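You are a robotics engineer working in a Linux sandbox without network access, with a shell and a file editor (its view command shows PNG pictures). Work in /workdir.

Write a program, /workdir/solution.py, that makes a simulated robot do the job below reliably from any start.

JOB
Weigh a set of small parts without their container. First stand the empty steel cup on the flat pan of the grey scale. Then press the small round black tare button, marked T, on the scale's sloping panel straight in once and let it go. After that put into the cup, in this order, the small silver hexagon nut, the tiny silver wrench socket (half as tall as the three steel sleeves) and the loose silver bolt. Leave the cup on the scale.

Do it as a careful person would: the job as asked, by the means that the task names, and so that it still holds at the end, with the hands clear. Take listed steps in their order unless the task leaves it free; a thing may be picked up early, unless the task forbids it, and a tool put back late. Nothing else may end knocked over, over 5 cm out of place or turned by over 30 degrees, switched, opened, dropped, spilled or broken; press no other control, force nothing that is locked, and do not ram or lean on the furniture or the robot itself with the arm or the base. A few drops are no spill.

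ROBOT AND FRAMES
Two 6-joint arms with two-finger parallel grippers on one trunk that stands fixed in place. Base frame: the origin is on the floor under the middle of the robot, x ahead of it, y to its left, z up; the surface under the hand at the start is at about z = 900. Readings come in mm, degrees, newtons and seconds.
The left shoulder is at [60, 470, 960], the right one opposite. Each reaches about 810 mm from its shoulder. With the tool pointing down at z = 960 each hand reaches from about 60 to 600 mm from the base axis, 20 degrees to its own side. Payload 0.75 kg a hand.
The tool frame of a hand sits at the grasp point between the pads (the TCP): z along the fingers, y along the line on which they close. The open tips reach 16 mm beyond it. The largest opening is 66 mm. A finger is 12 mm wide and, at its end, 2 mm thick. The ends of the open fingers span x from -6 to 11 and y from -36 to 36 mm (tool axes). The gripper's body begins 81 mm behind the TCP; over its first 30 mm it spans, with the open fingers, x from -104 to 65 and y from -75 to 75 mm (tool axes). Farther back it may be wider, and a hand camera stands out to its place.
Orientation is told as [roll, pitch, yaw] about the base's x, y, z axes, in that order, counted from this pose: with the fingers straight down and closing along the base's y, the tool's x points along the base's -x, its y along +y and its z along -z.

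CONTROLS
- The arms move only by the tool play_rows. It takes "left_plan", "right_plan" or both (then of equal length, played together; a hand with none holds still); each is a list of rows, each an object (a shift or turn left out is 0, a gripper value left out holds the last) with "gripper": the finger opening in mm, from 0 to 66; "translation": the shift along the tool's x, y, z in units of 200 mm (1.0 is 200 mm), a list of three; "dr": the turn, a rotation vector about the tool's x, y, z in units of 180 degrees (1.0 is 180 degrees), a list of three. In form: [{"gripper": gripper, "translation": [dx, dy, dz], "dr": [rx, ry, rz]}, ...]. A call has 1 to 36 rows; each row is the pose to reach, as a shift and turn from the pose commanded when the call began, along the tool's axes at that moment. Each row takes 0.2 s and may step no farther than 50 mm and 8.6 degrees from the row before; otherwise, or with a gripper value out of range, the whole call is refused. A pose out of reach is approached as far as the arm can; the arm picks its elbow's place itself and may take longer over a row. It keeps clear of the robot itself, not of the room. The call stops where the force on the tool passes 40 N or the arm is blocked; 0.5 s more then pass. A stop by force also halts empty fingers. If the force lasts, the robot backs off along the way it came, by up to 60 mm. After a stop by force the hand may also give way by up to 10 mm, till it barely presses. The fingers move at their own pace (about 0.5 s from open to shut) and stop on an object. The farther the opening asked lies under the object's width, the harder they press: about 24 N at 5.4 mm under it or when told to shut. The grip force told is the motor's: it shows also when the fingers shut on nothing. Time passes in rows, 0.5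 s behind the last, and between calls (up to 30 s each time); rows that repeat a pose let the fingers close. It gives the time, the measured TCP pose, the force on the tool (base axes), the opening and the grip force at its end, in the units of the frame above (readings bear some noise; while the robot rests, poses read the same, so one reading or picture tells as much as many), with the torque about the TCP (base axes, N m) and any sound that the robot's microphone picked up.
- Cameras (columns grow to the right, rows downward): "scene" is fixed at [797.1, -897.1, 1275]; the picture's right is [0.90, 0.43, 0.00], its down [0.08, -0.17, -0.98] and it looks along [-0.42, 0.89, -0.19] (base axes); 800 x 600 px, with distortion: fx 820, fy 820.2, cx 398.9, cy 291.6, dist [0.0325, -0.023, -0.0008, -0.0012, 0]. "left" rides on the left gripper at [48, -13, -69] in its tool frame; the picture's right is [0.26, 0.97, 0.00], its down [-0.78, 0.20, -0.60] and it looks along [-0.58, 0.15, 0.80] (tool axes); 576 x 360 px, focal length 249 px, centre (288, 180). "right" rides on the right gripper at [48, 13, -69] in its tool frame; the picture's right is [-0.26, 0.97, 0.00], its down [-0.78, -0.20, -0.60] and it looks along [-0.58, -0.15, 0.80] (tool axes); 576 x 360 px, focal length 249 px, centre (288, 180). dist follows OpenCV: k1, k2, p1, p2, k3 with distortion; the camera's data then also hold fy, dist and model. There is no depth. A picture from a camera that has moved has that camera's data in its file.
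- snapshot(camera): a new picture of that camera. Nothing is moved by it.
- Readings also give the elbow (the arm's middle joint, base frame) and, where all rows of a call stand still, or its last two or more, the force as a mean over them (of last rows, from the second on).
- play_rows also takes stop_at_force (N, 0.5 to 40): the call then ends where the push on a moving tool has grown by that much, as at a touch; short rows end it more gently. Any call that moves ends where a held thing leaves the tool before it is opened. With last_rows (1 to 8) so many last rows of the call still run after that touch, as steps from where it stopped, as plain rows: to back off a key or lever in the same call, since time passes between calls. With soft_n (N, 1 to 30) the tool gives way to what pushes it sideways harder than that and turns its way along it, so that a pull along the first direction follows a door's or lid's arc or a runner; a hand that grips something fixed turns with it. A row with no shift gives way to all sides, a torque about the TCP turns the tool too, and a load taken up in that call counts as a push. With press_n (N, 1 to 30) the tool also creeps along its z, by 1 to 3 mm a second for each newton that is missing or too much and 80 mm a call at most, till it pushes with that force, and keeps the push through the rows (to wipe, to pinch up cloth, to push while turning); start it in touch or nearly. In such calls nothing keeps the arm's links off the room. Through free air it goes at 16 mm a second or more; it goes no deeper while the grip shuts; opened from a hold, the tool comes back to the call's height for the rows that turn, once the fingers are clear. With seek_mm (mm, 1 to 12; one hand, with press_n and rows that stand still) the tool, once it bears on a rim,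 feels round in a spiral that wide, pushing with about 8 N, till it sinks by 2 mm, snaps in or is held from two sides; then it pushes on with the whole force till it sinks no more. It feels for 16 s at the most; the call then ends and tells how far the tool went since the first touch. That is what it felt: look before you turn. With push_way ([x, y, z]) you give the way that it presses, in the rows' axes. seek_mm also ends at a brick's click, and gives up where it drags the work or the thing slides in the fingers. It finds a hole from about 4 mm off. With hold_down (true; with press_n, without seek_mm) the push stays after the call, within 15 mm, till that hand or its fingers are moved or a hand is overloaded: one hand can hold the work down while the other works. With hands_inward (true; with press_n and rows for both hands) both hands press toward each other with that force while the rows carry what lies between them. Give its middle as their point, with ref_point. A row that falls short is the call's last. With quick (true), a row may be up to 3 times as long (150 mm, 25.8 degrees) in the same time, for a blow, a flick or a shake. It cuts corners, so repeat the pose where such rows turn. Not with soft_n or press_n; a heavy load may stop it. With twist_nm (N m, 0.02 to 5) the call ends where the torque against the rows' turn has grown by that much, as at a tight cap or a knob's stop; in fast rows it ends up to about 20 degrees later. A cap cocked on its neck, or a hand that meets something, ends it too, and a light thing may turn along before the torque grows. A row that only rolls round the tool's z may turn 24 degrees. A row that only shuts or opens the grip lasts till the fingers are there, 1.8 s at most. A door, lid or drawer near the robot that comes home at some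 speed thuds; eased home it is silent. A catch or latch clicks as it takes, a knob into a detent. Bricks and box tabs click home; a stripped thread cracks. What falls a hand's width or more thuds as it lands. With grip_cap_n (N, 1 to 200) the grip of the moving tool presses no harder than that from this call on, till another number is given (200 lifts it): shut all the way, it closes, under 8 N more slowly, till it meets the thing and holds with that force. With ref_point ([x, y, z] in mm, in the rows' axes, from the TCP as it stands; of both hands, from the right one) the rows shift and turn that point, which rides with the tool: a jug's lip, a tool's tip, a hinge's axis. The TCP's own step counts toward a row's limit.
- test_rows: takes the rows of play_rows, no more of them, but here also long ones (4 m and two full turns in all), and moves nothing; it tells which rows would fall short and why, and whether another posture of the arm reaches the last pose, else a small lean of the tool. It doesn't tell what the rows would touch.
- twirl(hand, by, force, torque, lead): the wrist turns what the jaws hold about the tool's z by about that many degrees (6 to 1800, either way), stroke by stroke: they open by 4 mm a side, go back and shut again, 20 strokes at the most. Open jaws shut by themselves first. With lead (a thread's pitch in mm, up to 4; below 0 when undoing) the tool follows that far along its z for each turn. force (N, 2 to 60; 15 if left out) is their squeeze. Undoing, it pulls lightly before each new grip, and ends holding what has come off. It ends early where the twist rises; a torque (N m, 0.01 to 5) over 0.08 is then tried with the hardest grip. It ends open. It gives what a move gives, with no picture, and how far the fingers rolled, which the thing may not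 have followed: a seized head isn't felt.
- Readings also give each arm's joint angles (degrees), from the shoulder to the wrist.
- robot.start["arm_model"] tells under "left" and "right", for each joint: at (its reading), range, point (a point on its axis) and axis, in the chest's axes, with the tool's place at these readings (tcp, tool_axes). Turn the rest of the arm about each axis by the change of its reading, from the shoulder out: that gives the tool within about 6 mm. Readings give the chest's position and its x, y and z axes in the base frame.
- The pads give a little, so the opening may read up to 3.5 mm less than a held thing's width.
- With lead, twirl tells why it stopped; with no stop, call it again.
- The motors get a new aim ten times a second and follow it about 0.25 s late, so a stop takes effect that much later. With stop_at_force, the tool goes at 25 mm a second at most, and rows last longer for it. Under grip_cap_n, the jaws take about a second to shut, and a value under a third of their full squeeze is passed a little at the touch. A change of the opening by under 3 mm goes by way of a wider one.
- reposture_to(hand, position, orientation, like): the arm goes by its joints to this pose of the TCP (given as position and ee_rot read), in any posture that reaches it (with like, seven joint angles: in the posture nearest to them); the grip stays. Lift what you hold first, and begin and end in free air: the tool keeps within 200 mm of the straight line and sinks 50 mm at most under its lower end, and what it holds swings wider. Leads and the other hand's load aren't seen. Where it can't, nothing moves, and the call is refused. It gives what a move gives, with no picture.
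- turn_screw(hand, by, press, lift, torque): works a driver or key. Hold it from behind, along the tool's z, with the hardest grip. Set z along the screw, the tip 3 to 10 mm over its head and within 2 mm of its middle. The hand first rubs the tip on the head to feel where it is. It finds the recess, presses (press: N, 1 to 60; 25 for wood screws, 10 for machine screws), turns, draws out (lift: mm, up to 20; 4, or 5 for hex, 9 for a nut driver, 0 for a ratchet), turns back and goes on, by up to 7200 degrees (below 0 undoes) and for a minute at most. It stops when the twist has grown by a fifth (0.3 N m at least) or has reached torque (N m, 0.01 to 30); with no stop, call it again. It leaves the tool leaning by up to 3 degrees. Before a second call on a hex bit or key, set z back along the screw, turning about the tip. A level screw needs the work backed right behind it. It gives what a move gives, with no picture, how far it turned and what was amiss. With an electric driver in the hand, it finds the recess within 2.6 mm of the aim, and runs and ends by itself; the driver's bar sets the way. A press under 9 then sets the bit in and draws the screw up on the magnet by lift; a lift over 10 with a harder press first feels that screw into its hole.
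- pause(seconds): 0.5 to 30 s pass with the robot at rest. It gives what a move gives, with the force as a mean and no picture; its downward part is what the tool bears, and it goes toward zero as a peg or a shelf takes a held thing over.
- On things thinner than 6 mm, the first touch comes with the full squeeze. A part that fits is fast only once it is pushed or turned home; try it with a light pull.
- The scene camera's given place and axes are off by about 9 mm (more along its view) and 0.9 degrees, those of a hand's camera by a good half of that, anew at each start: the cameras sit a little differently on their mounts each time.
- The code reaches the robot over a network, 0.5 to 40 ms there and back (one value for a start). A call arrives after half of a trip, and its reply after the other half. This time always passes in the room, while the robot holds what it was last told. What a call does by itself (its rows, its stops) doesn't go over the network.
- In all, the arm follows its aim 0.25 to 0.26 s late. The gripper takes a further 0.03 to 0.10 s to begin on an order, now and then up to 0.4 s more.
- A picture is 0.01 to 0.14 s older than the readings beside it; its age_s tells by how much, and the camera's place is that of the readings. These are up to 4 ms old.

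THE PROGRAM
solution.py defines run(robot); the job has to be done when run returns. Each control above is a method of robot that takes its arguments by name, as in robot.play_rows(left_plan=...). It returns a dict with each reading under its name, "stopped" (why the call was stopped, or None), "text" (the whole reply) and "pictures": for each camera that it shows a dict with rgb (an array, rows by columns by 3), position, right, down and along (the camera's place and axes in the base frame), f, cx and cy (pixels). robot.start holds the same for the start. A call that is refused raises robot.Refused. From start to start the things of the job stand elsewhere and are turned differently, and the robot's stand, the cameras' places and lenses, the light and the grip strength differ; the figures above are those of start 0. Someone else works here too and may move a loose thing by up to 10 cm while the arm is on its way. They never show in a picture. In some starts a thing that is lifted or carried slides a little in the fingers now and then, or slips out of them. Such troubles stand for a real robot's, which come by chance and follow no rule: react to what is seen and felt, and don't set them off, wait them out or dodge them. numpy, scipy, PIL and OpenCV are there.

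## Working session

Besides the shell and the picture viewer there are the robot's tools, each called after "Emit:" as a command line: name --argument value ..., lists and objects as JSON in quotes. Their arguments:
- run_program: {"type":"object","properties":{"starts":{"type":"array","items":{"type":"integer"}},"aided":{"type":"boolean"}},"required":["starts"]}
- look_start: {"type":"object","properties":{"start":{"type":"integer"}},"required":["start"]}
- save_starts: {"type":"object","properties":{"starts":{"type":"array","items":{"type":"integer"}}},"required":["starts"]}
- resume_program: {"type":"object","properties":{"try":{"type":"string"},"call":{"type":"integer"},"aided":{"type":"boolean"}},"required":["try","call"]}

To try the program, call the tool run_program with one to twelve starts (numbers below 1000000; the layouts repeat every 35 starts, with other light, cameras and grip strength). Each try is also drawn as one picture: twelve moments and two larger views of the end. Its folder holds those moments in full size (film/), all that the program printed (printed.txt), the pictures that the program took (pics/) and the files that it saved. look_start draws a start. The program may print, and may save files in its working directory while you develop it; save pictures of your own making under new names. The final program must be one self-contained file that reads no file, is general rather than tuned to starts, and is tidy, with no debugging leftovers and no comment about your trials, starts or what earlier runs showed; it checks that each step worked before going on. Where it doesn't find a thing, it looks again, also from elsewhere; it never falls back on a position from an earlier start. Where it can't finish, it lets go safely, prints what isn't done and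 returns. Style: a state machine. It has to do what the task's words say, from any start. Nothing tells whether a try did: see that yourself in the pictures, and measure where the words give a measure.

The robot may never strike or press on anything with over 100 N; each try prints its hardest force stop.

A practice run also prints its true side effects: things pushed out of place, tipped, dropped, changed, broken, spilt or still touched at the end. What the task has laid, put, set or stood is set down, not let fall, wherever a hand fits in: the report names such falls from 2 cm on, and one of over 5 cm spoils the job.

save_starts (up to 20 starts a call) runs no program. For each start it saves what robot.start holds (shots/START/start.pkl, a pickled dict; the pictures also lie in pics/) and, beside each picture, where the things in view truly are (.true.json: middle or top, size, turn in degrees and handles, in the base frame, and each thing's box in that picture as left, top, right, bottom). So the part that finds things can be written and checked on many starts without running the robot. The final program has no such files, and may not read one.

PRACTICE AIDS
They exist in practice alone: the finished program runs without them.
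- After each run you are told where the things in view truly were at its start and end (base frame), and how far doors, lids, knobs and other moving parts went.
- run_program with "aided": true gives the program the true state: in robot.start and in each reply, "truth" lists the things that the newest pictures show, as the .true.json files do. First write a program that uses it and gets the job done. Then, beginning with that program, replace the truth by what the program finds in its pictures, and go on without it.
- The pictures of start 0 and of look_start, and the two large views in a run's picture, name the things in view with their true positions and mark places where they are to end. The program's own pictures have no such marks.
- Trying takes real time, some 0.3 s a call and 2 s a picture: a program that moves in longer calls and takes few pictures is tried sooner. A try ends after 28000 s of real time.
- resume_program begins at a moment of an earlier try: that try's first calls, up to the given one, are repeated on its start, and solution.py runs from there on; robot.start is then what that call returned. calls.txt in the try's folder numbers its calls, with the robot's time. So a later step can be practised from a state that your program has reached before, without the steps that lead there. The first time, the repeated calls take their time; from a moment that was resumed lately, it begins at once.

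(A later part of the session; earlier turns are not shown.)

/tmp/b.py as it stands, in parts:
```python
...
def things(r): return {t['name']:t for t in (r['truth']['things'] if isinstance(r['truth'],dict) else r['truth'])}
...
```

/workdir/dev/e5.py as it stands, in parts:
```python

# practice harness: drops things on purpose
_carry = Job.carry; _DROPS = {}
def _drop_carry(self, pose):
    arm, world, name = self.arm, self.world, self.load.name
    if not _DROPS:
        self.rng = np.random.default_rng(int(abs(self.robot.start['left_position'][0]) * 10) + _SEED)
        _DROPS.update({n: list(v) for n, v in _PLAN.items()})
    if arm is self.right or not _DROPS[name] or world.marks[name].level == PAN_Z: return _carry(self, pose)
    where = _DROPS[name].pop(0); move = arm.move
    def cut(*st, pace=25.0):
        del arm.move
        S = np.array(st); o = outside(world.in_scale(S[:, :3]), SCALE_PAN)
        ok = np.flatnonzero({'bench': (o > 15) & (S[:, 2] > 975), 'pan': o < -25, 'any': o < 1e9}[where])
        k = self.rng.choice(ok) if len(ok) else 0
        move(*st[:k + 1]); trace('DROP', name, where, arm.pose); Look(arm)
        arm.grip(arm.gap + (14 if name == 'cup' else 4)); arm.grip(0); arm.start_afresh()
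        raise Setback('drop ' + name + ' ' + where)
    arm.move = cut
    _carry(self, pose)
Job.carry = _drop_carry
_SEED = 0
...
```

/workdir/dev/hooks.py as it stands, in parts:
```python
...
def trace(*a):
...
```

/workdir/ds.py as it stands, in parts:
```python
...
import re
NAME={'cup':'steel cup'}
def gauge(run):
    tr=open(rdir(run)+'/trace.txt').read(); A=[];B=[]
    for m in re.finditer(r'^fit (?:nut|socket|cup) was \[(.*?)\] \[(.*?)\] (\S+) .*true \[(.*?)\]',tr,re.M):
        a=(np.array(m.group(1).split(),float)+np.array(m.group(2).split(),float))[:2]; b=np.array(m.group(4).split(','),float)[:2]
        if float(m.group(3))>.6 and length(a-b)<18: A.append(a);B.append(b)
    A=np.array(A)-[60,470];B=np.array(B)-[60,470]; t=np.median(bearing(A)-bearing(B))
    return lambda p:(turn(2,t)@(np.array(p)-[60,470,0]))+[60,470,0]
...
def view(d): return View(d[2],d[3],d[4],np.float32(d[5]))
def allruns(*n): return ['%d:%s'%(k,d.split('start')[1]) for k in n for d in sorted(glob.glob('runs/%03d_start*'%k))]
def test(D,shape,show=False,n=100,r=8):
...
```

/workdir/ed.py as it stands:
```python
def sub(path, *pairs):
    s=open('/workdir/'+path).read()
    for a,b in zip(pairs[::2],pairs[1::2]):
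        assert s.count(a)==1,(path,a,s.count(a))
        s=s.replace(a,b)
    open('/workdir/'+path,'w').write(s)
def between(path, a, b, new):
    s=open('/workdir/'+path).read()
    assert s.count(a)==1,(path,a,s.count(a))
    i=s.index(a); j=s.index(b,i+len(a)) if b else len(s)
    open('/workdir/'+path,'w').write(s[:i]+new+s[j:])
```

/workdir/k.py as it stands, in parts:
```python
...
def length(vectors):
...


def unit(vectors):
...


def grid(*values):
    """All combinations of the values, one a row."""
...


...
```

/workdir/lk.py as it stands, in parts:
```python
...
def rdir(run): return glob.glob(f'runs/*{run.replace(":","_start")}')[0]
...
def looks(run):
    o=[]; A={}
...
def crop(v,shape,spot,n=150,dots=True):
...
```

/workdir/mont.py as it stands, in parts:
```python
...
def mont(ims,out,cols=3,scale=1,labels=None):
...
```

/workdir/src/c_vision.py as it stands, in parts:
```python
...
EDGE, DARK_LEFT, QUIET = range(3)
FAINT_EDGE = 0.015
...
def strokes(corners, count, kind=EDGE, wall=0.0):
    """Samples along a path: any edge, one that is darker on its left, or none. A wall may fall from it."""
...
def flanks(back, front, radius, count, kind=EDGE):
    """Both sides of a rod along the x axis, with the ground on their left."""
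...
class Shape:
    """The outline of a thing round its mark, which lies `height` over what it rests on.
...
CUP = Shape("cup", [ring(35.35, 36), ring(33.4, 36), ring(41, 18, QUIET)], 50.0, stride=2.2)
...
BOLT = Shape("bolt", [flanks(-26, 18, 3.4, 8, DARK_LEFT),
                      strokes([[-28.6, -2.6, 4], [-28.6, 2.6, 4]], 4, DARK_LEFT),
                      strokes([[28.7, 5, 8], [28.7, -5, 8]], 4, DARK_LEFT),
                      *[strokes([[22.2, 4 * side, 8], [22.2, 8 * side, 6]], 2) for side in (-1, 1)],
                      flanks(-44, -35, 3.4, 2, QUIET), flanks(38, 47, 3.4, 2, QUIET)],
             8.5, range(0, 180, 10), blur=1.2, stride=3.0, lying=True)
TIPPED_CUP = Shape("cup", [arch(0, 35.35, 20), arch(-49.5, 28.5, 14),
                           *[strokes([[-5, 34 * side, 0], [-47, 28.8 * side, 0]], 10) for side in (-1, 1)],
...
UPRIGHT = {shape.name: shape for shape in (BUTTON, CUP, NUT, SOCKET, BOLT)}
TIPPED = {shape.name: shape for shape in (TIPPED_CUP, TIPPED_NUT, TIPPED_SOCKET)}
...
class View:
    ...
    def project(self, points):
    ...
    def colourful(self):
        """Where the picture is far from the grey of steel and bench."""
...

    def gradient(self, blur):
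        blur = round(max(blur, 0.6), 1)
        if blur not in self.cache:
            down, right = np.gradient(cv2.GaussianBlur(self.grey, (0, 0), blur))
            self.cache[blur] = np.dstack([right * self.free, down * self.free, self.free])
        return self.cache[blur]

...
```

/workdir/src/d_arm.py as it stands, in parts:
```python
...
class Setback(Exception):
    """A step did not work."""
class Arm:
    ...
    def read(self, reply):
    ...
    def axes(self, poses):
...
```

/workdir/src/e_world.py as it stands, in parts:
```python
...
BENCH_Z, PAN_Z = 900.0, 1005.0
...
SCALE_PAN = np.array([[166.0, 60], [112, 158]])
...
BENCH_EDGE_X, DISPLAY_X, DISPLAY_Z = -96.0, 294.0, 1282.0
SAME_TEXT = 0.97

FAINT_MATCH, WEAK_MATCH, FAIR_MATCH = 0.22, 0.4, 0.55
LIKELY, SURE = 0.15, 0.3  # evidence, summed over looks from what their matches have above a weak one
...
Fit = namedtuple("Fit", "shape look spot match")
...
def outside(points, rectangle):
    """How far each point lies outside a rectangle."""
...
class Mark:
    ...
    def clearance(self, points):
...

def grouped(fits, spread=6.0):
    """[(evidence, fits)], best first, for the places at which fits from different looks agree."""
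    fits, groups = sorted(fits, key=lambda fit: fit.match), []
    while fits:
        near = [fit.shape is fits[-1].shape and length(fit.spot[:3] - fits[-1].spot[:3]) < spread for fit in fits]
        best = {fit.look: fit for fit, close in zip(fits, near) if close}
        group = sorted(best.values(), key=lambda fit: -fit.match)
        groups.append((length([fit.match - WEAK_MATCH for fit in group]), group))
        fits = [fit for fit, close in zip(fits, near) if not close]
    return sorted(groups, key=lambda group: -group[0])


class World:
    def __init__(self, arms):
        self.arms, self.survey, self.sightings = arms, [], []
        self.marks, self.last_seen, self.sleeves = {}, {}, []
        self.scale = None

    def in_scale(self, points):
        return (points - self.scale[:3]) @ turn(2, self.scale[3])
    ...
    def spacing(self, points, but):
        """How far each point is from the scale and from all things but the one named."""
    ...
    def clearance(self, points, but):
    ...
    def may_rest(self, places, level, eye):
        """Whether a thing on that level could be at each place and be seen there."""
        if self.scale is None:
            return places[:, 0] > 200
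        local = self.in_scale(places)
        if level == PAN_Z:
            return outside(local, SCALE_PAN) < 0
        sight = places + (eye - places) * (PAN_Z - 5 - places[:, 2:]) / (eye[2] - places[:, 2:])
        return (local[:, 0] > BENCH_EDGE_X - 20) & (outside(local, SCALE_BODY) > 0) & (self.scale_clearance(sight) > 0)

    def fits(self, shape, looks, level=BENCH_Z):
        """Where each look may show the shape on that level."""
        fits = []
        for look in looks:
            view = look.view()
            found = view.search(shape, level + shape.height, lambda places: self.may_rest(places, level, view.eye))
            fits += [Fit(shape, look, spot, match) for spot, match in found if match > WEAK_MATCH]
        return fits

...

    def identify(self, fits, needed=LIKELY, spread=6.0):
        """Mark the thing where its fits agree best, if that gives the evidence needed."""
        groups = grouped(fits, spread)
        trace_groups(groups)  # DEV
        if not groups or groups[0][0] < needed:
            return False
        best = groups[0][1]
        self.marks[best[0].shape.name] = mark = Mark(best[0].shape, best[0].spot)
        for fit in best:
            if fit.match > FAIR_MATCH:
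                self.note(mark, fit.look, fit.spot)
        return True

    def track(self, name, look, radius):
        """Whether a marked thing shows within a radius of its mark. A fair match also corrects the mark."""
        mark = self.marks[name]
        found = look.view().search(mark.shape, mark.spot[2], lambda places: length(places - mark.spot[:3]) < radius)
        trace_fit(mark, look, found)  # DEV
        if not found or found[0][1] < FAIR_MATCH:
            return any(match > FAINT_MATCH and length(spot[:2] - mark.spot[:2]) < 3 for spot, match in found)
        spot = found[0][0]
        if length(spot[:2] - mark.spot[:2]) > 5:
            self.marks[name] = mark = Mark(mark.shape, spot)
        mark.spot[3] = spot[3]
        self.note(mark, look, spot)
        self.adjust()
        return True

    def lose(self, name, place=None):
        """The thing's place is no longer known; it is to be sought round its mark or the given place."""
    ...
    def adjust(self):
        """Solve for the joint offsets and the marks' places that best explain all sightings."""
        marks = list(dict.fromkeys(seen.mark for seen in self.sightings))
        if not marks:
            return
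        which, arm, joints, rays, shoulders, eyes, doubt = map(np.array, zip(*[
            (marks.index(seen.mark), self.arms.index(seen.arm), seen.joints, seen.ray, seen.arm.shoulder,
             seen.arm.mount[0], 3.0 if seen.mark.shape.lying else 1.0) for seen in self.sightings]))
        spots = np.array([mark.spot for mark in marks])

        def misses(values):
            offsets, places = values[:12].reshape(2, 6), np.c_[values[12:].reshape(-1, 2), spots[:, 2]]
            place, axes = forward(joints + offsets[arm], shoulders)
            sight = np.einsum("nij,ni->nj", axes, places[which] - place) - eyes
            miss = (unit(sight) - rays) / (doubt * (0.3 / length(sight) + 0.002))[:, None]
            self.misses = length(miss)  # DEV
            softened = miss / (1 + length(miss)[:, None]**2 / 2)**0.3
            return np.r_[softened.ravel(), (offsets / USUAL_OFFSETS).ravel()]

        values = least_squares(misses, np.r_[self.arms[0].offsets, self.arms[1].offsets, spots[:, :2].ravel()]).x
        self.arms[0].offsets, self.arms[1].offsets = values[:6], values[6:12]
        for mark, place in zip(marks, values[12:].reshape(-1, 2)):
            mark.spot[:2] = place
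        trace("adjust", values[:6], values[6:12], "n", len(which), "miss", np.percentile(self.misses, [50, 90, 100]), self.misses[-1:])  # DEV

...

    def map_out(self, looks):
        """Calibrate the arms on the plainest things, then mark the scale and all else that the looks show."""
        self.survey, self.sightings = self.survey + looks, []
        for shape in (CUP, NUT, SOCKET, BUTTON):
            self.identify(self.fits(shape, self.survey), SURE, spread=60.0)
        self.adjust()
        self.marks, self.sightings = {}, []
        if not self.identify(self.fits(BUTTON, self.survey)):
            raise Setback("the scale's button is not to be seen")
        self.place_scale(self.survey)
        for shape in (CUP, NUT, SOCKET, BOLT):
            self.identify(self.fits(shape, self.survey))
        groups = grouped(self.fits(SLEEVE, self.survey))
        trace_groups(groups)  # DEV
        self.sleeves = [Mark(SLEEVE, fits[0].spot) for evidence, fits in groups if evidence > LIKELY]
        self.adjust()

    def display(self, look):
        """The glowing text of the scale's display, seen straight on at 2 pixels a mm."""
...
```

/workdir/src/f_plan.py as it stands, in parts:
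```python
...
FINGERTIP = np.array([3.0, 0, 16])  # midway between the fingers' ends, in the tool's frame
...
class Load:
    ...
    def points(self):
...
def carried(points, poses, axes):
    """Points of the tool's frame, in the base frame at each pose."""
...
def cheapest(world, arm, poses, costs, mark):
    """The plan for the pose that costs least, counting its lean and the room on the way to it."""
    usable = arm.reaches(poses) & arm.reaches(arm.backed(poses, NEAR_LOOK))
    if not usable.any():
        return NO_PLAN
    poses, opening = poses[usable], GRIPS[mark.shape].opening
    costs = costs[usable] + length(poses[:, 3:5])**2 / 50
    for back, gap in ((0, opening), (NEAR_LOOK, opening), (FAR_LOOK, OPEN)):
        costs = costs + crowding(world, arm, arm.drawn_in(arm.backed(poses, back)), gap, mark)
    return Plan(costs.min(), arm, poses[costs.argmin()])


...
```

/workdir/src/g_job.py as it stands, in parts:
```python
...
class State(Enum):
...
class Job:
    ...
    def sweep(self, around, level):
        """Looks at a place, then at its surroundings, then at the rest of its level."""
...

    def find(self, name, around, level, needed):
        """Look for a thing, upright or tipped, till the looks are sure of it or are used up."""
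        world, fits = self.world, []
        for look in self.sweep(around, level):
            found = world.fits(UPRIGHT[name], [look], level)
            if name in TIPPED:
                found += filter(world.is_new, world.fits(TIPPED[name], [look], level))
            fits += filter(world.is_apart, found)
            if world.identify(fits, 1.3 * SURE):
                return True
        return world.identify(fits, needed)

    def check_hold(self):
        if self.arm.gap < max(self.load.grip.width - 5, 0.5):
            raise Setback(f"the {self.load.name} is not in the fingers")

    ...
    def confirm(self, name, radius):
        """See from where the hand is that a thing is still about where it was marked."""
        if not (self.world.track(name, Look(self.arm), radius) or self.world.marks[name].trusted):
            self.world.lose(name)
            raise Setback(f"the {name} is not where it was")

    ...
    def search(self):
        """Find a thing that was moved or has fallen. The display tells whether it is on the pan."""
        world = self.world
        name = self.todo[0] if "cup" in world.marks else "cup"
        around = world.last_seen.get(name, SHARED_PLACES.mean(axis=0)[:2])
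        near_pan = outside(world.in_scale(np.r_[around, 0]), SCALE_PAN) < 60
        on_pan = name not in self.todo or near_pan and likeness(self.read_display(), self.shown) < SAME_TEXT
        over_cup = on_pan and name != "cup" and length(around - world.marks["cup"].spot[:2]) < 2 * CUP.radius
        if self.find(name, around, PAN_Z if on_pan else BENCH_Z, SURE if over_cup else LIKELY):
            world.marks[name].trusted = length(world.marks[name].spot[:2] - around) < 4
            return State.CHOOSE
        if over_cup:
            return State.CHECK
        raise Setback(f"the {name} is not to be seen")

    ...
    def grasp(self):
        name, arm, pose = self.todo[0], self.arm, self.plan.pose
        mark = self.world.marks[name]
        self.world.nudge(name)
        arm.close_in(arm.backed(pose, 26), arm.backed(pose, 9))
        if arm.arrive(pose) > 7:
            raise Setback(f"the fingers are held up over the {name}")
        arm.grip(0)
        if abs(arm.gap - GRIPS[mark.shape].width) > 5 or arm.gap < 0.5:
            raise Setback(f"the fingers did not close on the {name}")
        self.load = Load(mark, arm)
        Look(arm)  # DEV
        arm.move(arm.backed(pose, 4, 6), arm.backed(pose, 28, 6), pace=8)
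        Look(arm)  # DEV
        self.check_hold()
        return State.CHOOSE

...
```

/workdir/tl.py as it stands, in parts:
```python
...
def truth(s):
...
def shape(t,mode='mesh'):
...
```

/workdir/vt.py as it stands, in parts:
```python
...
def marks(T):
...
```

View /tmp/a.png

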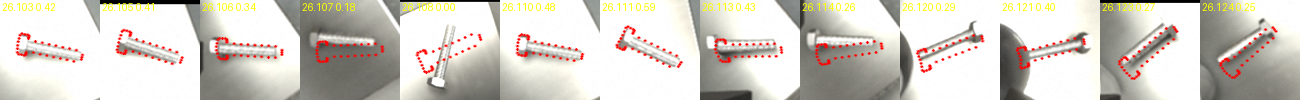

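```bash
cd /workdir && python3 - <<'E'
from ed import *
V='src/c_vision.py'; W='src/e_world.py'; P='src/f_plan.py'; G='src/g_job.py'; A='src/d_arm.py'
sub(V,'''TIPPED_CUP = Shape(''','''BOLT_IN_GLARE = Shape("bolt", [flanks(18, -26, 4.8, 8, DARK_LEFT), flanks(22.5, 28.5, 9, 2),
                               strokes([[-29, 3, 3], [-29, -3, 3]], 3), strokes([[28.7, -6, 6], [28.7, 6, 6]], 4),
                               *[strokes([[22.2, 5.5 * side, 3], [22.2, 8.5 * side, 3]], 2) for side in (-1, 1)],
                               flanks(-44, -35, 4.8, 2, QUIET), flanks(38, 47, 4.8, 2, QUIET)],
                      8.5, range(0, 180, 10), blur=0.6, stride=3.0, lying=True)
TIPPED_CUP = Shape(''',
'''    def gradient(self, blur):''','''    def shows_plain(self, points):
        """Whether the picture shows each point, and nothing there but an even grey."""
        plain = cv2.dilate(length(self.gradient(1.0)[..., :2]), np.ones((7, 7))) < 2.3 * FAINT_EDGE
        plain &= (self.free > 0) & ~self.colourful()
        rows, columns = np.clip(self.project(points)[:, ::-1], 0, np.subtract(plain.shape, 1)).astype(int).T
        return plain[rows, columns] & (unit(self.eye - points)[:, 2] > 0.55)

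    def gradient(self, blur):''')
sub(W,'''        self.marks, self.last_seen, self.sleeves = {}, {}, []
        self.scale = None
''','''        self.marks, self.last_seen, self.sleeves = {}, {}, []
        self.misses = []  # marks at which the fingers have failed
        self.scale = self.clutter = None
''','self.misses = length(miss)  # DEV','self._miss = length(miss)  # DEV','np.percentile(self.misses, [50, 90, 100]), self.misses[-1:]','np.percentile(self._miss, [50, 90, 100]), self._miss[-1:]',
'return outside(local, SCALE_PAN) < 0','return outside(local, SCALE_PAN) < -6',
'SAME_TEXT = 0.97\n','SAME_TEXT = 0.97\nCHART = np.arange(-800.0, 800, 2)  # the cells of the bench\'s chart, along x and y\n',
'''        found = look.view().search(mark.shape, mark.spot[2], lambda places: length(places - mark.spot[:3]) < radius)
''','''        found = candidates(look.view(), mark.shape, mark.level, lambda places: length(places - mark.spot[:3]) < radius)
''',
'''def grouped(fits''','''def candidates(view, shape, level, wanted):
    """[(spot, match)], best first, for a thing on that level. The pan may glare."""
    outlines = (BOLT, BOLT_IN_GLARE) if shape is BOLT and level == PAN_Z else (shape,)
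    found = [fit for outline in outlines for fit in view.search(outline, level + shape.height, wanted)]
    return sorted(found, key=lambda fit: -fit[1])


def grouped(fits''',
'''if evidence > LIKELY]
        self.adjust()
''','''if evidence > LIKELY]
        self.adjust()
        self.chart_clutter()
''',
'''    def map_out(self, looks):''','''    def chart_clutter(self):
        """Chart where the bench is not bare, leaving out the marked things."""
        cells = grid(CHART, CHART, [BENCH_Z + 4])
        bare = np.any([look.view().shows_plain(cells) for look in self.survey]
                      + [mark.clearance(cells) < 15 for mark in self.marks.values()], axis=0)
        chart = cv2.morphologyEx(np.uint8(~bare).reshape(len(CHART), -1), cv2.MORPH_OPEN, np.ones((2, 2)))
        self.clutter = cv2.morphologyEx(chart, cv2.MORPH_CLOSE, np.ones((17, 17)))

    def map_out(self, looks):''')
between(W,'    def fits(self, shape, looks, level=BENCH_Z):','    def identify(','''    def cluttered(self, points):
        cells = np.searchsorted(CHART[:-1], points)
        return (self.clutter[cells[..., 0], cells[..., 1]] > 0) & (points[..., 2] < BENCH_Z + 40)

    def fits(self, shape, looks, level=BENCH_Z, wanted=lambda places: True):
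        """Where each look may show the shape on that level."""
        fits = []
        for look in looks:
            view = look.view()
            found = candidates(view, shape, level, lambda at: self.may_rest(at, level, view.eye) & wanted(at))
            fits += [Fit(shape, look, spot, match) for spot, match in found if match > WEAK_MATCH]
        return fits

    def strays(self, name, look, level, around, radius):
        """Fits for a lost thing near a place. Its tipped outline is a faint sign, and counts on bare ground only."""
        def near(places):
            return (length(places[:, :2] - around) < radius) & (self.spacing(places, name) > 1)

        fits = self.fits(UPRIGHT[name], [look], level, near)
        if name in TIPPED:
            fits += self.fits(TIPPED[name], [look], level, lambda places: near(places) & ~self.cluttered(places))
        return [fit for fit in fits
                if sum(mark.shape is fit.shape and mark.clearance(fit.spot[:3]) < 1 for mark in self.misses) < 3]

''')
sub(P,'''    costs = costs[usable] + length(poses[:, 3:5])**2 / 50
''','''    tips = carried(FINGERTIP + grid([0], [-opening / 2, opening / 2], [0]), poses, arm.axes(poses))
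    costs = costs[usable] + length(poses[:, 3:5])**2 / 50 + 20 * world.cluttered(tips).sum(axis=1)
''')
between(G,'    def find(self, name, around, level, needed):','    def check_hold','''    def find(self, name, around, level):
        """Look for a thing till the looks are sure of it or are used up; each setback widens the search."""
        fits = []
        for look in self.sweep(around, level):
            fits += self.world.strays(name, look, level, around, 220 + 30 * self.setbacks)
            if self.world.identify(fits, 1.3 * SURE):
                return True
        return self.world.identify(fits)

    def miss(self, name, trouble):
        """The fingers have failed at a mark: the thing is to be sought anew."""
        self.world.misses.append(self.world.marks[name])
        self.world.lose(name)
        raise Setback(f"the fingers {trouble} the {name}")

''')
sub(G,'''        over_cup = on_pan and name != "cup" and length(around - world.marks["cup"].spot[:2]) < 2 * CUP.radius
        if self.find(name, around, PAN_Z if on_pan else BENCH_Z, SURE if over_cup else LIKELY):''','''        if self.find(name, around, PAN_Z if on_pan else BENCH_Z):''',
'''        if over_cup:
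''','''        if on_pan and name != "cup" and length(around - world.marks["cup"].spot[:2]) < 2 * CUP.radius:
''',
'''        """Find a thing that was moved or has fallen. The display tells whether it is on the pan."""''','''        """Find a thing that was moved or has fallen. The display tells whether it is on the scale.

        A part that was lost over the cup, is weighed, but does not lie on the pan, is in the cup.
        """''',
'''        world.lose(name)
        raise Setback(f"the fingers find no way to the {name}")''','''        self.miss(name, "find no way to")''',
'''            raise Setback(f"the fingers are held up over the {name}")''','''            self.miss(name, "are held up over")''',
'''            raise Setback(f"the fingers did not close on the {name}")''','''            self.miss(name, "do not close on")''')
E
sed -i "s/^_PLAN = .*/_PLAN = dict(cup=['bench', 'pan'], nut=[], socket=['bench'], bolt=[])/" dev/e5.py; ./build.sh dev/e5.py
cat > dr.py <<'E'
from lk import *
import re
ims=[];labs=[]
for d in sorted(glob.glob('runs/%03d_start*'%int(sys.argv[1]))):
    run=sys.argv[1]+':'+d.split('start')[1]; L=looks(run); tr=open(rdir(run)+'/trace.txt').read()
    for m in re.finditer(r'(?:DROP (\w+) (\w+) (\[.*?\])|Setback stopped.*?State.RECOVER \[.(\w+))(.*?)(State.APPROACH|State.CHECK|not to be seen)',tr,re.S):
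        n=m.group(1) or m.group(4); idx=[int(x) for x in re.findall(r'look (\d+)[^\n]*\ngroups',m.group(5))]; nn={'cup':'steel cup'}.get(n,n)
        if not idx: continue
        k=[i for i in idx if nn in L[i].truth]; t=L[k[-1]].truth[nn] if k else None
        g=re.findall(r'groups \w+ ?([^|\n]*)',m.group(5))[-1]
        print(run,n,m.group(2),m.group(3) and np.array(m.group(3)[1:-1].split(),float)[:3].round(),'->',t and (t['centre'],t['tilt']),'looks',idx[0],len(idx),re.sub(' +',' ',g))
        if t:
            i=max(k,key=lambda i:-length(L[i].view().project(np.array(t['centre']))-[288,90]))
            ims.append(crop(L[i].view(),TIPPED_CUP if n=='cup' else BOLT,np.r_[t['centre'],0],150,False)); labs.append(f'{run} {n} {i}')
mont(ims,'/tmp/a.png',8,1.0,labs)
E
```

```text
1282 k.py
```

Emit:
run_program --starts '[19,28,27,29]' --aided true

```text
start 19: the program ran to its end; ended at 526 s after 272 calls; force stops 0; side effects: none; picture: runs/014_start19/film.png
truly, at the start (base frame, mm): steel cup middle [465.0, 90.0, 925.0], turned 140.0 degrees; parts scale pan top [560.0, 350.0, 1005.0], turned -90.0 degrees; parts scale tare button middle [396.0, 290.0, 964.0], slid to -0.0 (shut 0.0, open 2.0); nut middle [331.0, -8.0, 904.0], turned 81.0 degrees; socket middle [452.0, 5.0, 914.0], turned 153.0 degrees; bolt middle [446.0, -77.0, 909.0], turned -31.0 degrees; parts scale middle [540.0, 350.0, 1110.0], turned -90.0 degrees; vee block middle [625.0, -480.0, 944.0], turned -86.0 degrees; vee block middle [610.0, -325.0, 922.0], turned -2.0 degrees; steel sleeve middle [600.0, -230.0, 927.0], turned -90.0 degrees; right bench drawer middle [494.0, -469.0, 754.0], slid to 0.0 (shut 0.0, open 360.0)
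truly, at the end (base frame, mm): steel cup middle [517.0, 359.0, 1030.0], turned 160.0 degrees; parts scale pan top [560.0, 350.0, 1005.0], turned -90.0 degrees; parts scale tare button middle [396.0, 290.0, 964.0], slid to -0.0 (shut 0.0, open 2.0); hand brush middle [389.0, 650.0, 939.0], turned 0.0 degrees; parts scale middle [540.0, 350.0, 1110.0], turned -90.0 degrees; vee block middle [625.0, -480.0, 944.0], turned -86.0 degrees; vee block middle [610.0, -325.0, 922.0], turned -2.0 degrees; wire wheel deburrer plug middle [650.0, 687.0, 985.0], turned 0.0 degrees; steel sleeve middle [600.0, -230.0, 927.0], turned -90.0 degrees; right bench drawer middle [494.0, -469.0, 754.0], slid to 0.0 (shut 0.0, open 360.0)
truly, parts that move: parts scale tare button slides from 0 (shut) to 2 (open) mm: -0 at the start, -0 to 2 on the way, -0 at the end; right bench drawer slides from 0 (shut) to 360 (open) mm: 0 at the start, 0 to 0 on the way, 0 at the end; left bench drawer slides from 0 (shut) to 360 (open) mm: 0 at the start, 0 to 0 on the way, 0 at the end; ink pad lid turns from 0 (shut) to 175 (open) degrees: -0 at the start, -0 to -0 on the way, -0 at the end; deburrer power button slides from 0 (shut) to 4 (open) mm: -0 at the start, -0 to -0 on the way, -0 at the end
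approach: the cup is not where it was
stand_cup: drop cup bench
stand_cup: drop cup pan
fill: drop socket bench

start 28: the program ran to its end; ended at 1603 s after 641 calls; force stops 0; side effects: oil cup tipped; oil cup was dropped, not set down; picture: runs/014_start28/film.png
truly, at the start (base frame, mm): steel cup middle [523.0, 158.0, 925.0], turned 135.0 degrees; parts scale pan top [510.0, 400.0, 1005.0], turned -90.0 degrees; parts scale tare button middle [346.0, 340.0, 964.0], slid to -0.0 (shut 0.0, open 2.0); nut middle [392.0, 186.0, 904.0], turned 79.0 degrees; socket middle [398.0, 129.0, 914.0], turned 132.0 degrees; bolt middle [390.0, -10.0, 909.0], turned -43.0 degrees; parts scale middle [490.0, 400.0, 1110.0], turned -90.0 degrees; vee block middle [575.0, -430.0, 944.0], turned -86.0 degrees; setup block middle [565.0, -675.0, 934.0], turned 2.0 degrees; vee block middle [560.0, -275.0, 922.0], turned -2.0 degrees; hand brush middle [339.0, 700.0, 939.0], turned 0.0 degrees; steel sleeve middle [550.0, -180.0, 927.0], turned -90.0 degrees
truly, at the end (base frame, mm): steel cup middle [561.0, 147.0, 933.0], turned 105.0 degrees; parts scale pan top [510.0, 400.0, 1005.0], turned -90.0 degrees; parts scale tare button middle [346.0, 340.0, 964.0], slid to -0.0 (shut 0.0, open 2.0); nut middle [392.0, 186.0, 904.0], turned 79.0 degrees; socket middle [398.0, 129.0, 914.0], turned 132.0 degrees; bolt middle [390.0, -10.0, 909.0], turned -43.0 degrees; parts scale middle [490.0, 400.0, 1110.0], turned -90.0 degrees; hand brush middle [339.0, 700.0, 939.0], turned 0.0 degrees; vee block middle [575.0, -430.0, 944.0], turned -86.0 degrees; setup block middle [565.0, -675.0, 934.0], turned 2.0 degrees; vee block middle [560.0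, -275.0, 922.0], turned -2.0 degrees; wire wheel deburrer plug middle [600.0, 737.0, 985.0], turned 0.0 degrees; steel sleeve middle [550.0, -180.0, 927.0], turned -90.0 degrees
truly, parts that move: parts scale tare button slides from 0 (shut) to 2 (open) mm: -0 at the start, -0 to -0 on the way, -0 at the end; ink pad lid turns from 0 (shut) to 175 (open) degrees: -0 at the start, -0 to -0 on the way, -0 at the end; right bench drawer slides from 0 (shut) to 360 (open) mm: 0 at the start, 0 to 0 on the way, 0 at the end
stand_cup: drop cup bench
approach: the fingers find no way to the cup
approach: the fingers find no way to the cup
approach: the fingers find no way to the cup
search: the cup is not to be seen
search: the cup is not to be seen
search: the cup is not to be seen
search: the cup is not to be seen
search: the cup is not to be seen
search: the cup is not to be seen
search: the cup is not to be seen
search: the cup is not to be seen
search: the cup is not to be seen
search: the cup is not to be seen
search: the cup is not to be seen
search: the cup is not to be seen
Not done: stand the cup on the pan; press the tare button; put the nut into the cup; put the socket into the cup; put the bolt into the cup

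start 27: the program ran to its end; ended at 652 s after 338 calls; force stops 0; side effects: none; picture: runs/014_start27/film.png
truly, at the start (base frame, mm): steel cup middle [545.0, 155.0, 925.0], turned 113.0 degrees; parts scale pan top [610.0, 400.0, 1005.0], turned -90.0 degrees; parts scale tare button middle [446.0, 340.0, 964.0], slid to -0.0 (shut 0.0, open 2.0); nut middle [407.0, 81.0, 904.0], turned 107.0 degrees; socket middle [394.0, 25.0, 914.0], turned 94.0 degrees; bolt middle [494.0, 9.0, 909.0], turned -125.0 degrees; parts scale middle [590.0, 400.0, 1110.0], turned -90.0 degrees; vee block middle [675.0, -430.0, 944.0], turned -86.0 degrees
truly, at the end (base frame, mm): steel cup middle [580.0, 291.0, 1030.0], turned 123.0 degrees; parts scale pan top [610.0, 400.0, 1005.0], turned -90.0 degrees; parts scale tare button middle [446.0, 340.0, 964.0], slid to -0.0 (shut 0.0, open 2.0); hand brush middle [439.0, 700.0, 939.0], turned 0.0 degrees; parts scale middle [590.0, 400.0, 1110.0], turned -90.0 degrees; vee block middle [675.0, -430.0, 944.0], turned -86.0 degrees
truly, parts that move: parts scale tare button slides from 0 (shut) to 2 (open) mm: -0 at the start, -0 to 2 on the way, -0 at the end; left bench drawer slides from 0 (shut) to 360 (open) mm: 0 at the start, 0 to 0 on the way, 0 at the end; wire wheel turns from 0 (shut) to 360 (open) degrees: 0 at the start, 0 to 0 on the way, 0 at the end; ink pad lid turns from 0 (shut) to 175 (open) degrees: -0 at the start, -0 to -0 on the way, -0 at the end; deburrer power button slides from 0 (shut) to 4 (open) mm: -0 at the start, -0 to -0 on the way, -0 at the end
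approach: the cup is not where it was
stand_cup: drop cup bench
stand_cup: drop cup pan
recover: stopped in row 4 (left hand): the held thing left the tool; the commanded pose is now the measured one
fill: stopped in row 12 (left hand): the held thing left the tool; the commanded pose is now the measured one
fill: stopped in row 18 (left hand): the held thing left the tool; the commanded pose is now the measured one
grasp: the bolt is not in the fingers
recover: stopped in row 2 (left hand): the held thing left the tool; the commanded pose is now the measured one

start 29: the program ran to its end; ended at 1665 s after 853 calls; force stops 1, the hardest at 40 N; side effects: none; picture: runs/014_start29/film.png
truly, at the start (base frame, mm): steel cup middle [538.0, 274.0, 925.0], turned -45.0 degrees; parts scale pan top [510.0, 500.0, 1005.0], turned -90.0 degrees; parts scale tare button middle [346.0, 440.0, 964.0], slid to -0.0 (shut 0.0, open 2.0); nut middle [305.0, 236.0, 904.0], turned -173.0 degrees; socket middle [390.0, 307.0, 914.0], turned 45.0 degrees; bolt middle [484.0, 31.0, 909.0], turned -93.0 degrees; parts scale middle [490.0, 500.0, 1110.0], turned -90.0 degrees; setup block middle [565.0, -575.0, 934.0], turned 2.0 degrees; vee block middle [575.0, -330.0, 944.0], turned -86.0 degrees; angle plate middle [585.0, -670.0, 957.0], turned -95.0 degrees; cracked sleeve middle [548.0, 40.0, 927.0], turned -50.0 degrees; oil brush middle [620.0, 170.0, 907.0], turned 0.0 degrees
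truly, at the end (base frame, mm): steel cup middle [470.0, 498.0, 1030.0], turned -68.0 degrees; parts scale pan top [510.0, 500.0, 1005.0], turned -90.0 degrees; parts scale tare button middle [346.0, 440.0, 964.0], slid to -0.0 (shut 0.0, open 2.0); parts scale middle [490.0, 500.0, 1110.0], turned -90.0 degrees; setup block middle [565.0, -575.0, 934.0], turned 2.0 degrees; hand brush middle [339.0, 800.0, 939.0], turned 0.0 degrees; vee block middle [576.0, -329.0, 944.0], turned -86.0 degrees
truly, parts that move: parts scale tare button slides from 0 (shut) to 2 (open) mm: -0 at the start, -0 to 2 on the way, -0 at the end; left bench drawer slides from 0 (shut) to 360 (open) mm: 0 at the start, 0 to 0 on the way, 0 at the end; right bench drawer slides from 0 (shut) to 360 (open) mm: 0 at the start, 0 to 0 on the way, 0 at the end; ink pad lid turns from 0 (shut) to 175 (open) degrees: -0 at the start, -0 to -0 on the way, -0 at the end; wire wheel turns from 0 (shut) to 360 (open) degrees: 0 at the start, 0 to 0 on the way, 0 at the end; left toggle clamp arm turns from 0 (shut) to 75 (open) degrees: 70 at the start, 70 to 70 on the way, 70 at the end; left toggle clamp turns from 0 (shut) to 50 (open) degrees: 50 at the start, 50 to 50 on the way, 50 at the end; right toggle clamp arm turns from 0 (shut) to 75 (open) degrees: 70 at the start, 70 to 70 on the way, 70 at the end
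stand_cup: drop cup bench
stand_cup: drop cup pan
fill: drop socket bench
grasp: the fingers are held up over the socket
approach: the socket is not where it was
search: the socket is not to be seen
search: the socket is not to be seen
search: the socket is not to be seen
search: the socket is not to be seen
approach: the fingers find no way to the socket
search: stopped in row 13 (left hand): the force on the tool passed its limit at 40 N (the readings are from after the stop); the commanded pose is now the measured one
approach: the socket is not where it was
grasp: the fingers are held up over the socket
approach: the socket is not where it was
approach: the socket is not where it was
approach: the socket is not where it was
approach: the socket is not where it was
```

```bash
cd /workdir; python3 dr.py 14
```

```text
14:19 cup bench [ 516.  164. 1044.] -> ([584.0, 109.0, 925.0], 0) looks 23 1 0.43 [576. 113. 950. 0.] 23:0.83 
14:19 socket bench [ 510.  171. 1058.] -> ([576.0, 52.0, 908.0], 90) looks 50 18 0.29 TIPPED [570. 55. 909. 126.] 60:0.59,66:0.55,53:0.51 
14:27 cup bench [ 571.  209. 1045.] -> ([602.0, 120.0, 925.0], 0) looks 23 1 0.44 [601. 117. 950. 0.] 23:0.84 
14:27 cup pan [ 556.  316. 1065.] -> ([584.0, 292.0, 1030.0], 0) looks 30 1 0.47 [ 584. 290. 1055. 0.] 30:0.87 
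14:27 socket None None -> ([475.0, 73.0, 908.0], 90) looks 47 12 0.48 TIPPED [473. 72. 909. 142.] 58:0.70,51:0.61,48:0.59 
14:27 socket None None -> ([513.0, 159.0, 909.0], 90) looks 63 5 0.41 TIPPED [513. 162. 909. 167.] 64:0.68,65:0.60,63:0.58 
14:27 bolt None None -> ([423.0, -21.0, 908.0], 60) looks 89 2 0.46 [421. -24. 908. 121.] 89:0.73,90:0.71 
14:28 cup bench [ 463.  196. 1066.] -> ([561.0, 147.0, 933.0], 83) looks 20 19 0.18 TIPPED [583. 139. 935. 320.] 32:0.54,25:0.51 
14:29 cup bench [ 471.  284. 1067.] -> ([330.0, 182.0, 925.0], 0) looks 20 3 0.54 [328. 180. 950. 0.] 22:0.87,20:0.65,21:0.46 
14:29 socket bench [434. 290. 976.] -> ([471.0, 263.0, 908.0], 90) looks 49 4 0.39 TIPPED [470. 261. 909. 143.] 52:0.63,50:0.63,49:0.61 
14:29 socket None None -> ([471.0, 263.0, 908.0], 90) looks 186 20 0.26 [ 526. -283. 928. -3.] 195:0.66 
```

View /tmp/a.png

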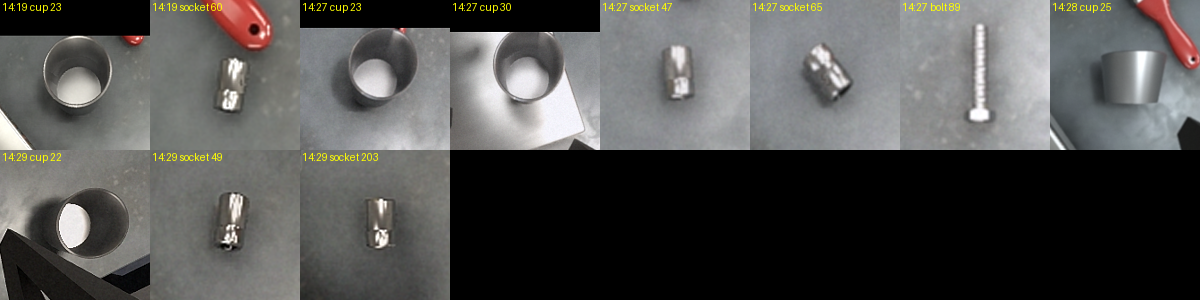

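```bash
cd /workdir && f=runs/014_start29/trace.txt; c() { sed -e 's/\.0\b//g' -e 's/  */ /g' | cut -c1-165; }; grep -m1 -B24 -A22 'held up over' $f | grep -v '^adjust\|=====\|look [0-9]* $\|^grip' | c; echo ....; grep -B4 'not to be seen' $f | grep groups | c; echo ...; grep -B7 -A1 -m1 'passed its limit' $f | grep -v '^adjust\|=====' | c; grep -m1 '^scale' $f
```

```text
 162 l 6 [ 322.7 389.5 1090. 30. 0. 160. ] err [-3.5 4.4 6.5 0.9 -0.7 -0.3] F [ 9. -3. 9.] gap 65.50 t 306.50
groups socket 0.31 TIPPED [471. 261. 909. 147.] 50:0.63,49:0.61 | 0.08 TIPPED [467. 256. 909. 140.] 49:0.48 | true [471, 263, 908]
 164 l 6 [ 322.7 295.4 1090. 30. 0. 160. ] err [-2.2 6.4 7.5 1.1 -0.1 -0.4] F [ 4. -3. 9.] gap 65.50 t 310.20
groups socket 0.39 TIPPED [470. 261. 909. 143.] 52:0.63,50:0.63,49:0.61 | true [471, 263, 908]
plans 8.86 [474.9 257. 916.2 -20.7 3.5 -9.1] inf None
 167 l 43 [478.3 250.5 990.9 -20.8 3.3 -8.6] err [-57. 32.4 115.5 2.9 -0.2 5.9] F [-24. 13. -16.] gap 65.50 t 320.90
fit socket was [470.1 260.6 908.9 143.1] [ 5.9 3.6 0. -11.1] 0.38 [ -0.5 -1.6 0. -14.2] 0.36 true [471, 263, 908]
 171 l 4 [485. 248. 972.2 -20.7 3.3 -8.7] err [-55.5 34. 120.3 3.3 -0.1 5.8] F [ 6. -3. 10.] gap 37.40 t 324.20
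 172 l 3 [485.2 249.2 949.8 -20.7 3.4 -8.9] err [-47.6 28. 121.2 2.8 0.5 3.8] F [ 21. -12. 12.] gap 37.40 t 325.90
fit socket was [470.1 260.6 908.9 143.1] [ 1.3 -0.8 0. 0.7] 0.58 [ 5.6 3.4 0. -45.4] 0.47 true [471, 263, 908]
 174 l 2 [483.6 251.7 940.5 -20.8 3.2 -8.4] err [-43.4 24.1 121.1 2.2 -0. 2.6] F [ 16. -11. 11.] gap 37.40 t 327.60
 175 l 3 [478.7 255.3 924.6 -20.8 3.2 -8.5] err [-36.5 18.9 113. 1.1 -0.1 1.9] F [ 22. -12. 9.] gap 37.40 t 329.40
 176 l 3 [476.1 257.2 916.2 -20.8 3.3 -8.5] err [-31.6 16.4 112.4 1.2 0.1 1.1] F [ 18. -10. 8.] gap 37.40 t 331.10
 177 l 1 [476.1 257.2 916.2 -20.8 3.3 -8.5] err [-29. 14. 100.2 -0.1 -0.2 0.9] F [-24. 13. -9.] gap 37.40 t 332.20
Setback the fingers are held up over the socket
 178 l 1 [476.1 257.2 916.2 -20.8 3.3 -8.5] err [-28.9 13.9 100.3 -0.1 -0.2 0.9] F [-21. 13. -9.] gap 37.40 t 333.10
 179 l 5 [481.9 253. 949.9 -20.8 3.2 -8.4] err [-30. 16. 100.5 0.1 0.1 1. ] F [-26. 15. -14.] gap 37.40 t 334.80
 181 l 45 [ 435.6 278.9 1090. 30. 0. 160. ] err [ 7.4 -9.5 -23.6 -51.3 0.6 -157.3] F [ 20. -10. 6.] gap 37.40 t 336.90
groups socket 0.23 TIPPED [471. 259. 909. 145.] 55:0.63 | 0.14 [633. 165. 928. -1.] 55:0.54 | true [471, 263, 908]
 184 l 4 [ 452.5 320.9 1090. 30. 0. 160. ] err [ -10. -51.2 -23.4 -51.4 0.6 -157. ] F [ 27. -15. 11.] gap 65.50 t 340.00
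groups socket 0.25 TIPPED [471. 259. 909. 145.] 55:0.63,56:0.49 | 0.22 [633. 166. 928. 6.] 56:0.56,55:0.54 | true [471, 263, 908]
 186 l 6 [ 363.1 291.8 1090. 30. 0. 160. ] err [ 77.3 -21.5 -22.5 -51.6 0.5 -157. ] F [ 29. -16. 13.] gap 65.50 t 342.20
groups socket 0.26 TIPPED [471. 259. 909. 145.] 55:0.63,56:0.49,57:0.47 | 0.23 [633. 166. 928. 6.] 56:0.56,55:0.54,57:0.49 | true [471, 263, 908]
 188 l 6 [ 363.1 197.8 1090. 30. 0. 160. ] err [ 76.3 72.7 -21.7 -51.6 0.3 -157. ] F [ 23. -12. 8.] gap 65.50 t 344.60
groups socket 0.28 TIPPED [471. 259. 909. 145.] 55:0.63,58:0.51,56:0.49 | 0.27 [633. 166. 928. 6.] 56:0.56,55:0.54,58:0.53 | true [471, 263, 908]
 190 l 6 [ 452.5 168.7 1090. 30. 0. 160. ] err [ -13.3 101.7 -21.4 -51.5 0.3 -157. ] F [ 23. -11. 7.] gap 65.50 t 346.60
groups socket 0.32 [632. 166. 928. -1.] 59:0.58,56:0.56,55:0.54 | 0.28 TIPPED [471. 259. 909. 145.] 55:0.63,58:0.51,56:0.49 | true [471, 263, 908]
 192 l 6 [ 507.8 244.8 1090. 30. 0. 160. ] err [ -76.3 -61.3 -30.5 -45.2 -5.5 -138.1] F [-26. 21. -15.] gap 65.50 t 350.10
....
groups socket 0.13 TIPPED [588. -16. 909. 94.] 91:0.53 | 0.12 TIPPED [582. -86. 909. 75.] 91:0.51,90:0.45 | true [471, 263, 908]
groups socket 0.13 TIPPED [588. -16. 909. 94.] 91:0.53 | 0.12 TIPPED [582. -86. 909. 75.] 91:0.51,90:0.45 | true [471, 263, 908]
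groups socket 0.11 TIPPED [556. -51. 909. -14.] 109:0.51 | 0.08 TIPPED [475. 32. 909. 71.] 109:0.48 | true [471, 263, 908]
groups socket 0.11 TIPPED [556. -51. 909. -14.] 109:0.51 | 0.08 TIPPED [475. 32. 909. 71.] 109:0.48 | true [471, 263, 908]
groups socket 0.14 TIPPED [552. 15. 909. 175.] 129:0.54 | 0.13 TIPPED [ 602. -199. 909. 117.] 131:0.53 | true [471, 263, 908]
groups socket 0.14 TIPPED [552. 15. 909. 175.] 129:0.54 | 0.13 TIPPED [ 602. -199. 909. 117.] 131:0.53 | true [471, 263, 908]
groups socket 0.12 TIPPED [ 610. -202. 909. 126.] 150:0.52 | 0.12 TIPPED [ 702. -178. 909. 95.] 152:0.51,149:0.43 | true [471, 263, 908]
groups socket 0.12 TIPPED [ 610. -202. 909. 126.] 150:0.52 | 0.12 TIPPED [ 702. -178. 909. 95.] 152:0.51,149:0.43 | true [471, 263, 908]
...
 464 r 12 [ 514.7 -78.2 1090. 30. 0. -160. ] err [ -14.6 -102. 66.6 2.4 1.6 1.6] F [-0. 1. 5.] gap 65.90 t 724.40
 look 184 
groups socket 0.34 [ 528. -282. 928. 22.] 183:0.74 | 0.30 [ 800. -280. 928. 36.] 176:0.65,184:0.51,175:0.49 | true [471, 263, 908]
 466 r 10 [ 442.2 -245.9 1090. 30. 0. -160. ] err [-32.4 -97.5 59.9 2.8 4. 4.1] F [13. 4. 9.] gap 65.90 t 730.50
 look 185 
groups socket 0.34 [ 528. -282. 928. 22.] 183:0.74,185:0.43 | 0.30 [ 800. -280. 928. 36.] 176:0.65,184:0.51,175:0.49 | true [471, 263, 908]
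 468 r 17 [ 309.9 -470.1 1150. 15. 0. -60. ] err [-55.8 -88.2 41.8 1.3 8.6 17.5] F [ -2. 4. -10.] gap 65.90 t 737.10
 EVENT call 469 t 740.50 at [-104. -79.9 953.5 2.6 0.5 151.6] gap 65.50 stopped in row 13 (left hand): the force on the tool passed its limit 
Setback stopped in row 13 (left hand): the force on the tool passed its limit at 40 N (the readings are from after the stop); the commanded pose is now the measured 
scale [345.4 435.9 966.   -0.6] [345.4 435.9 966.    1.4]
```

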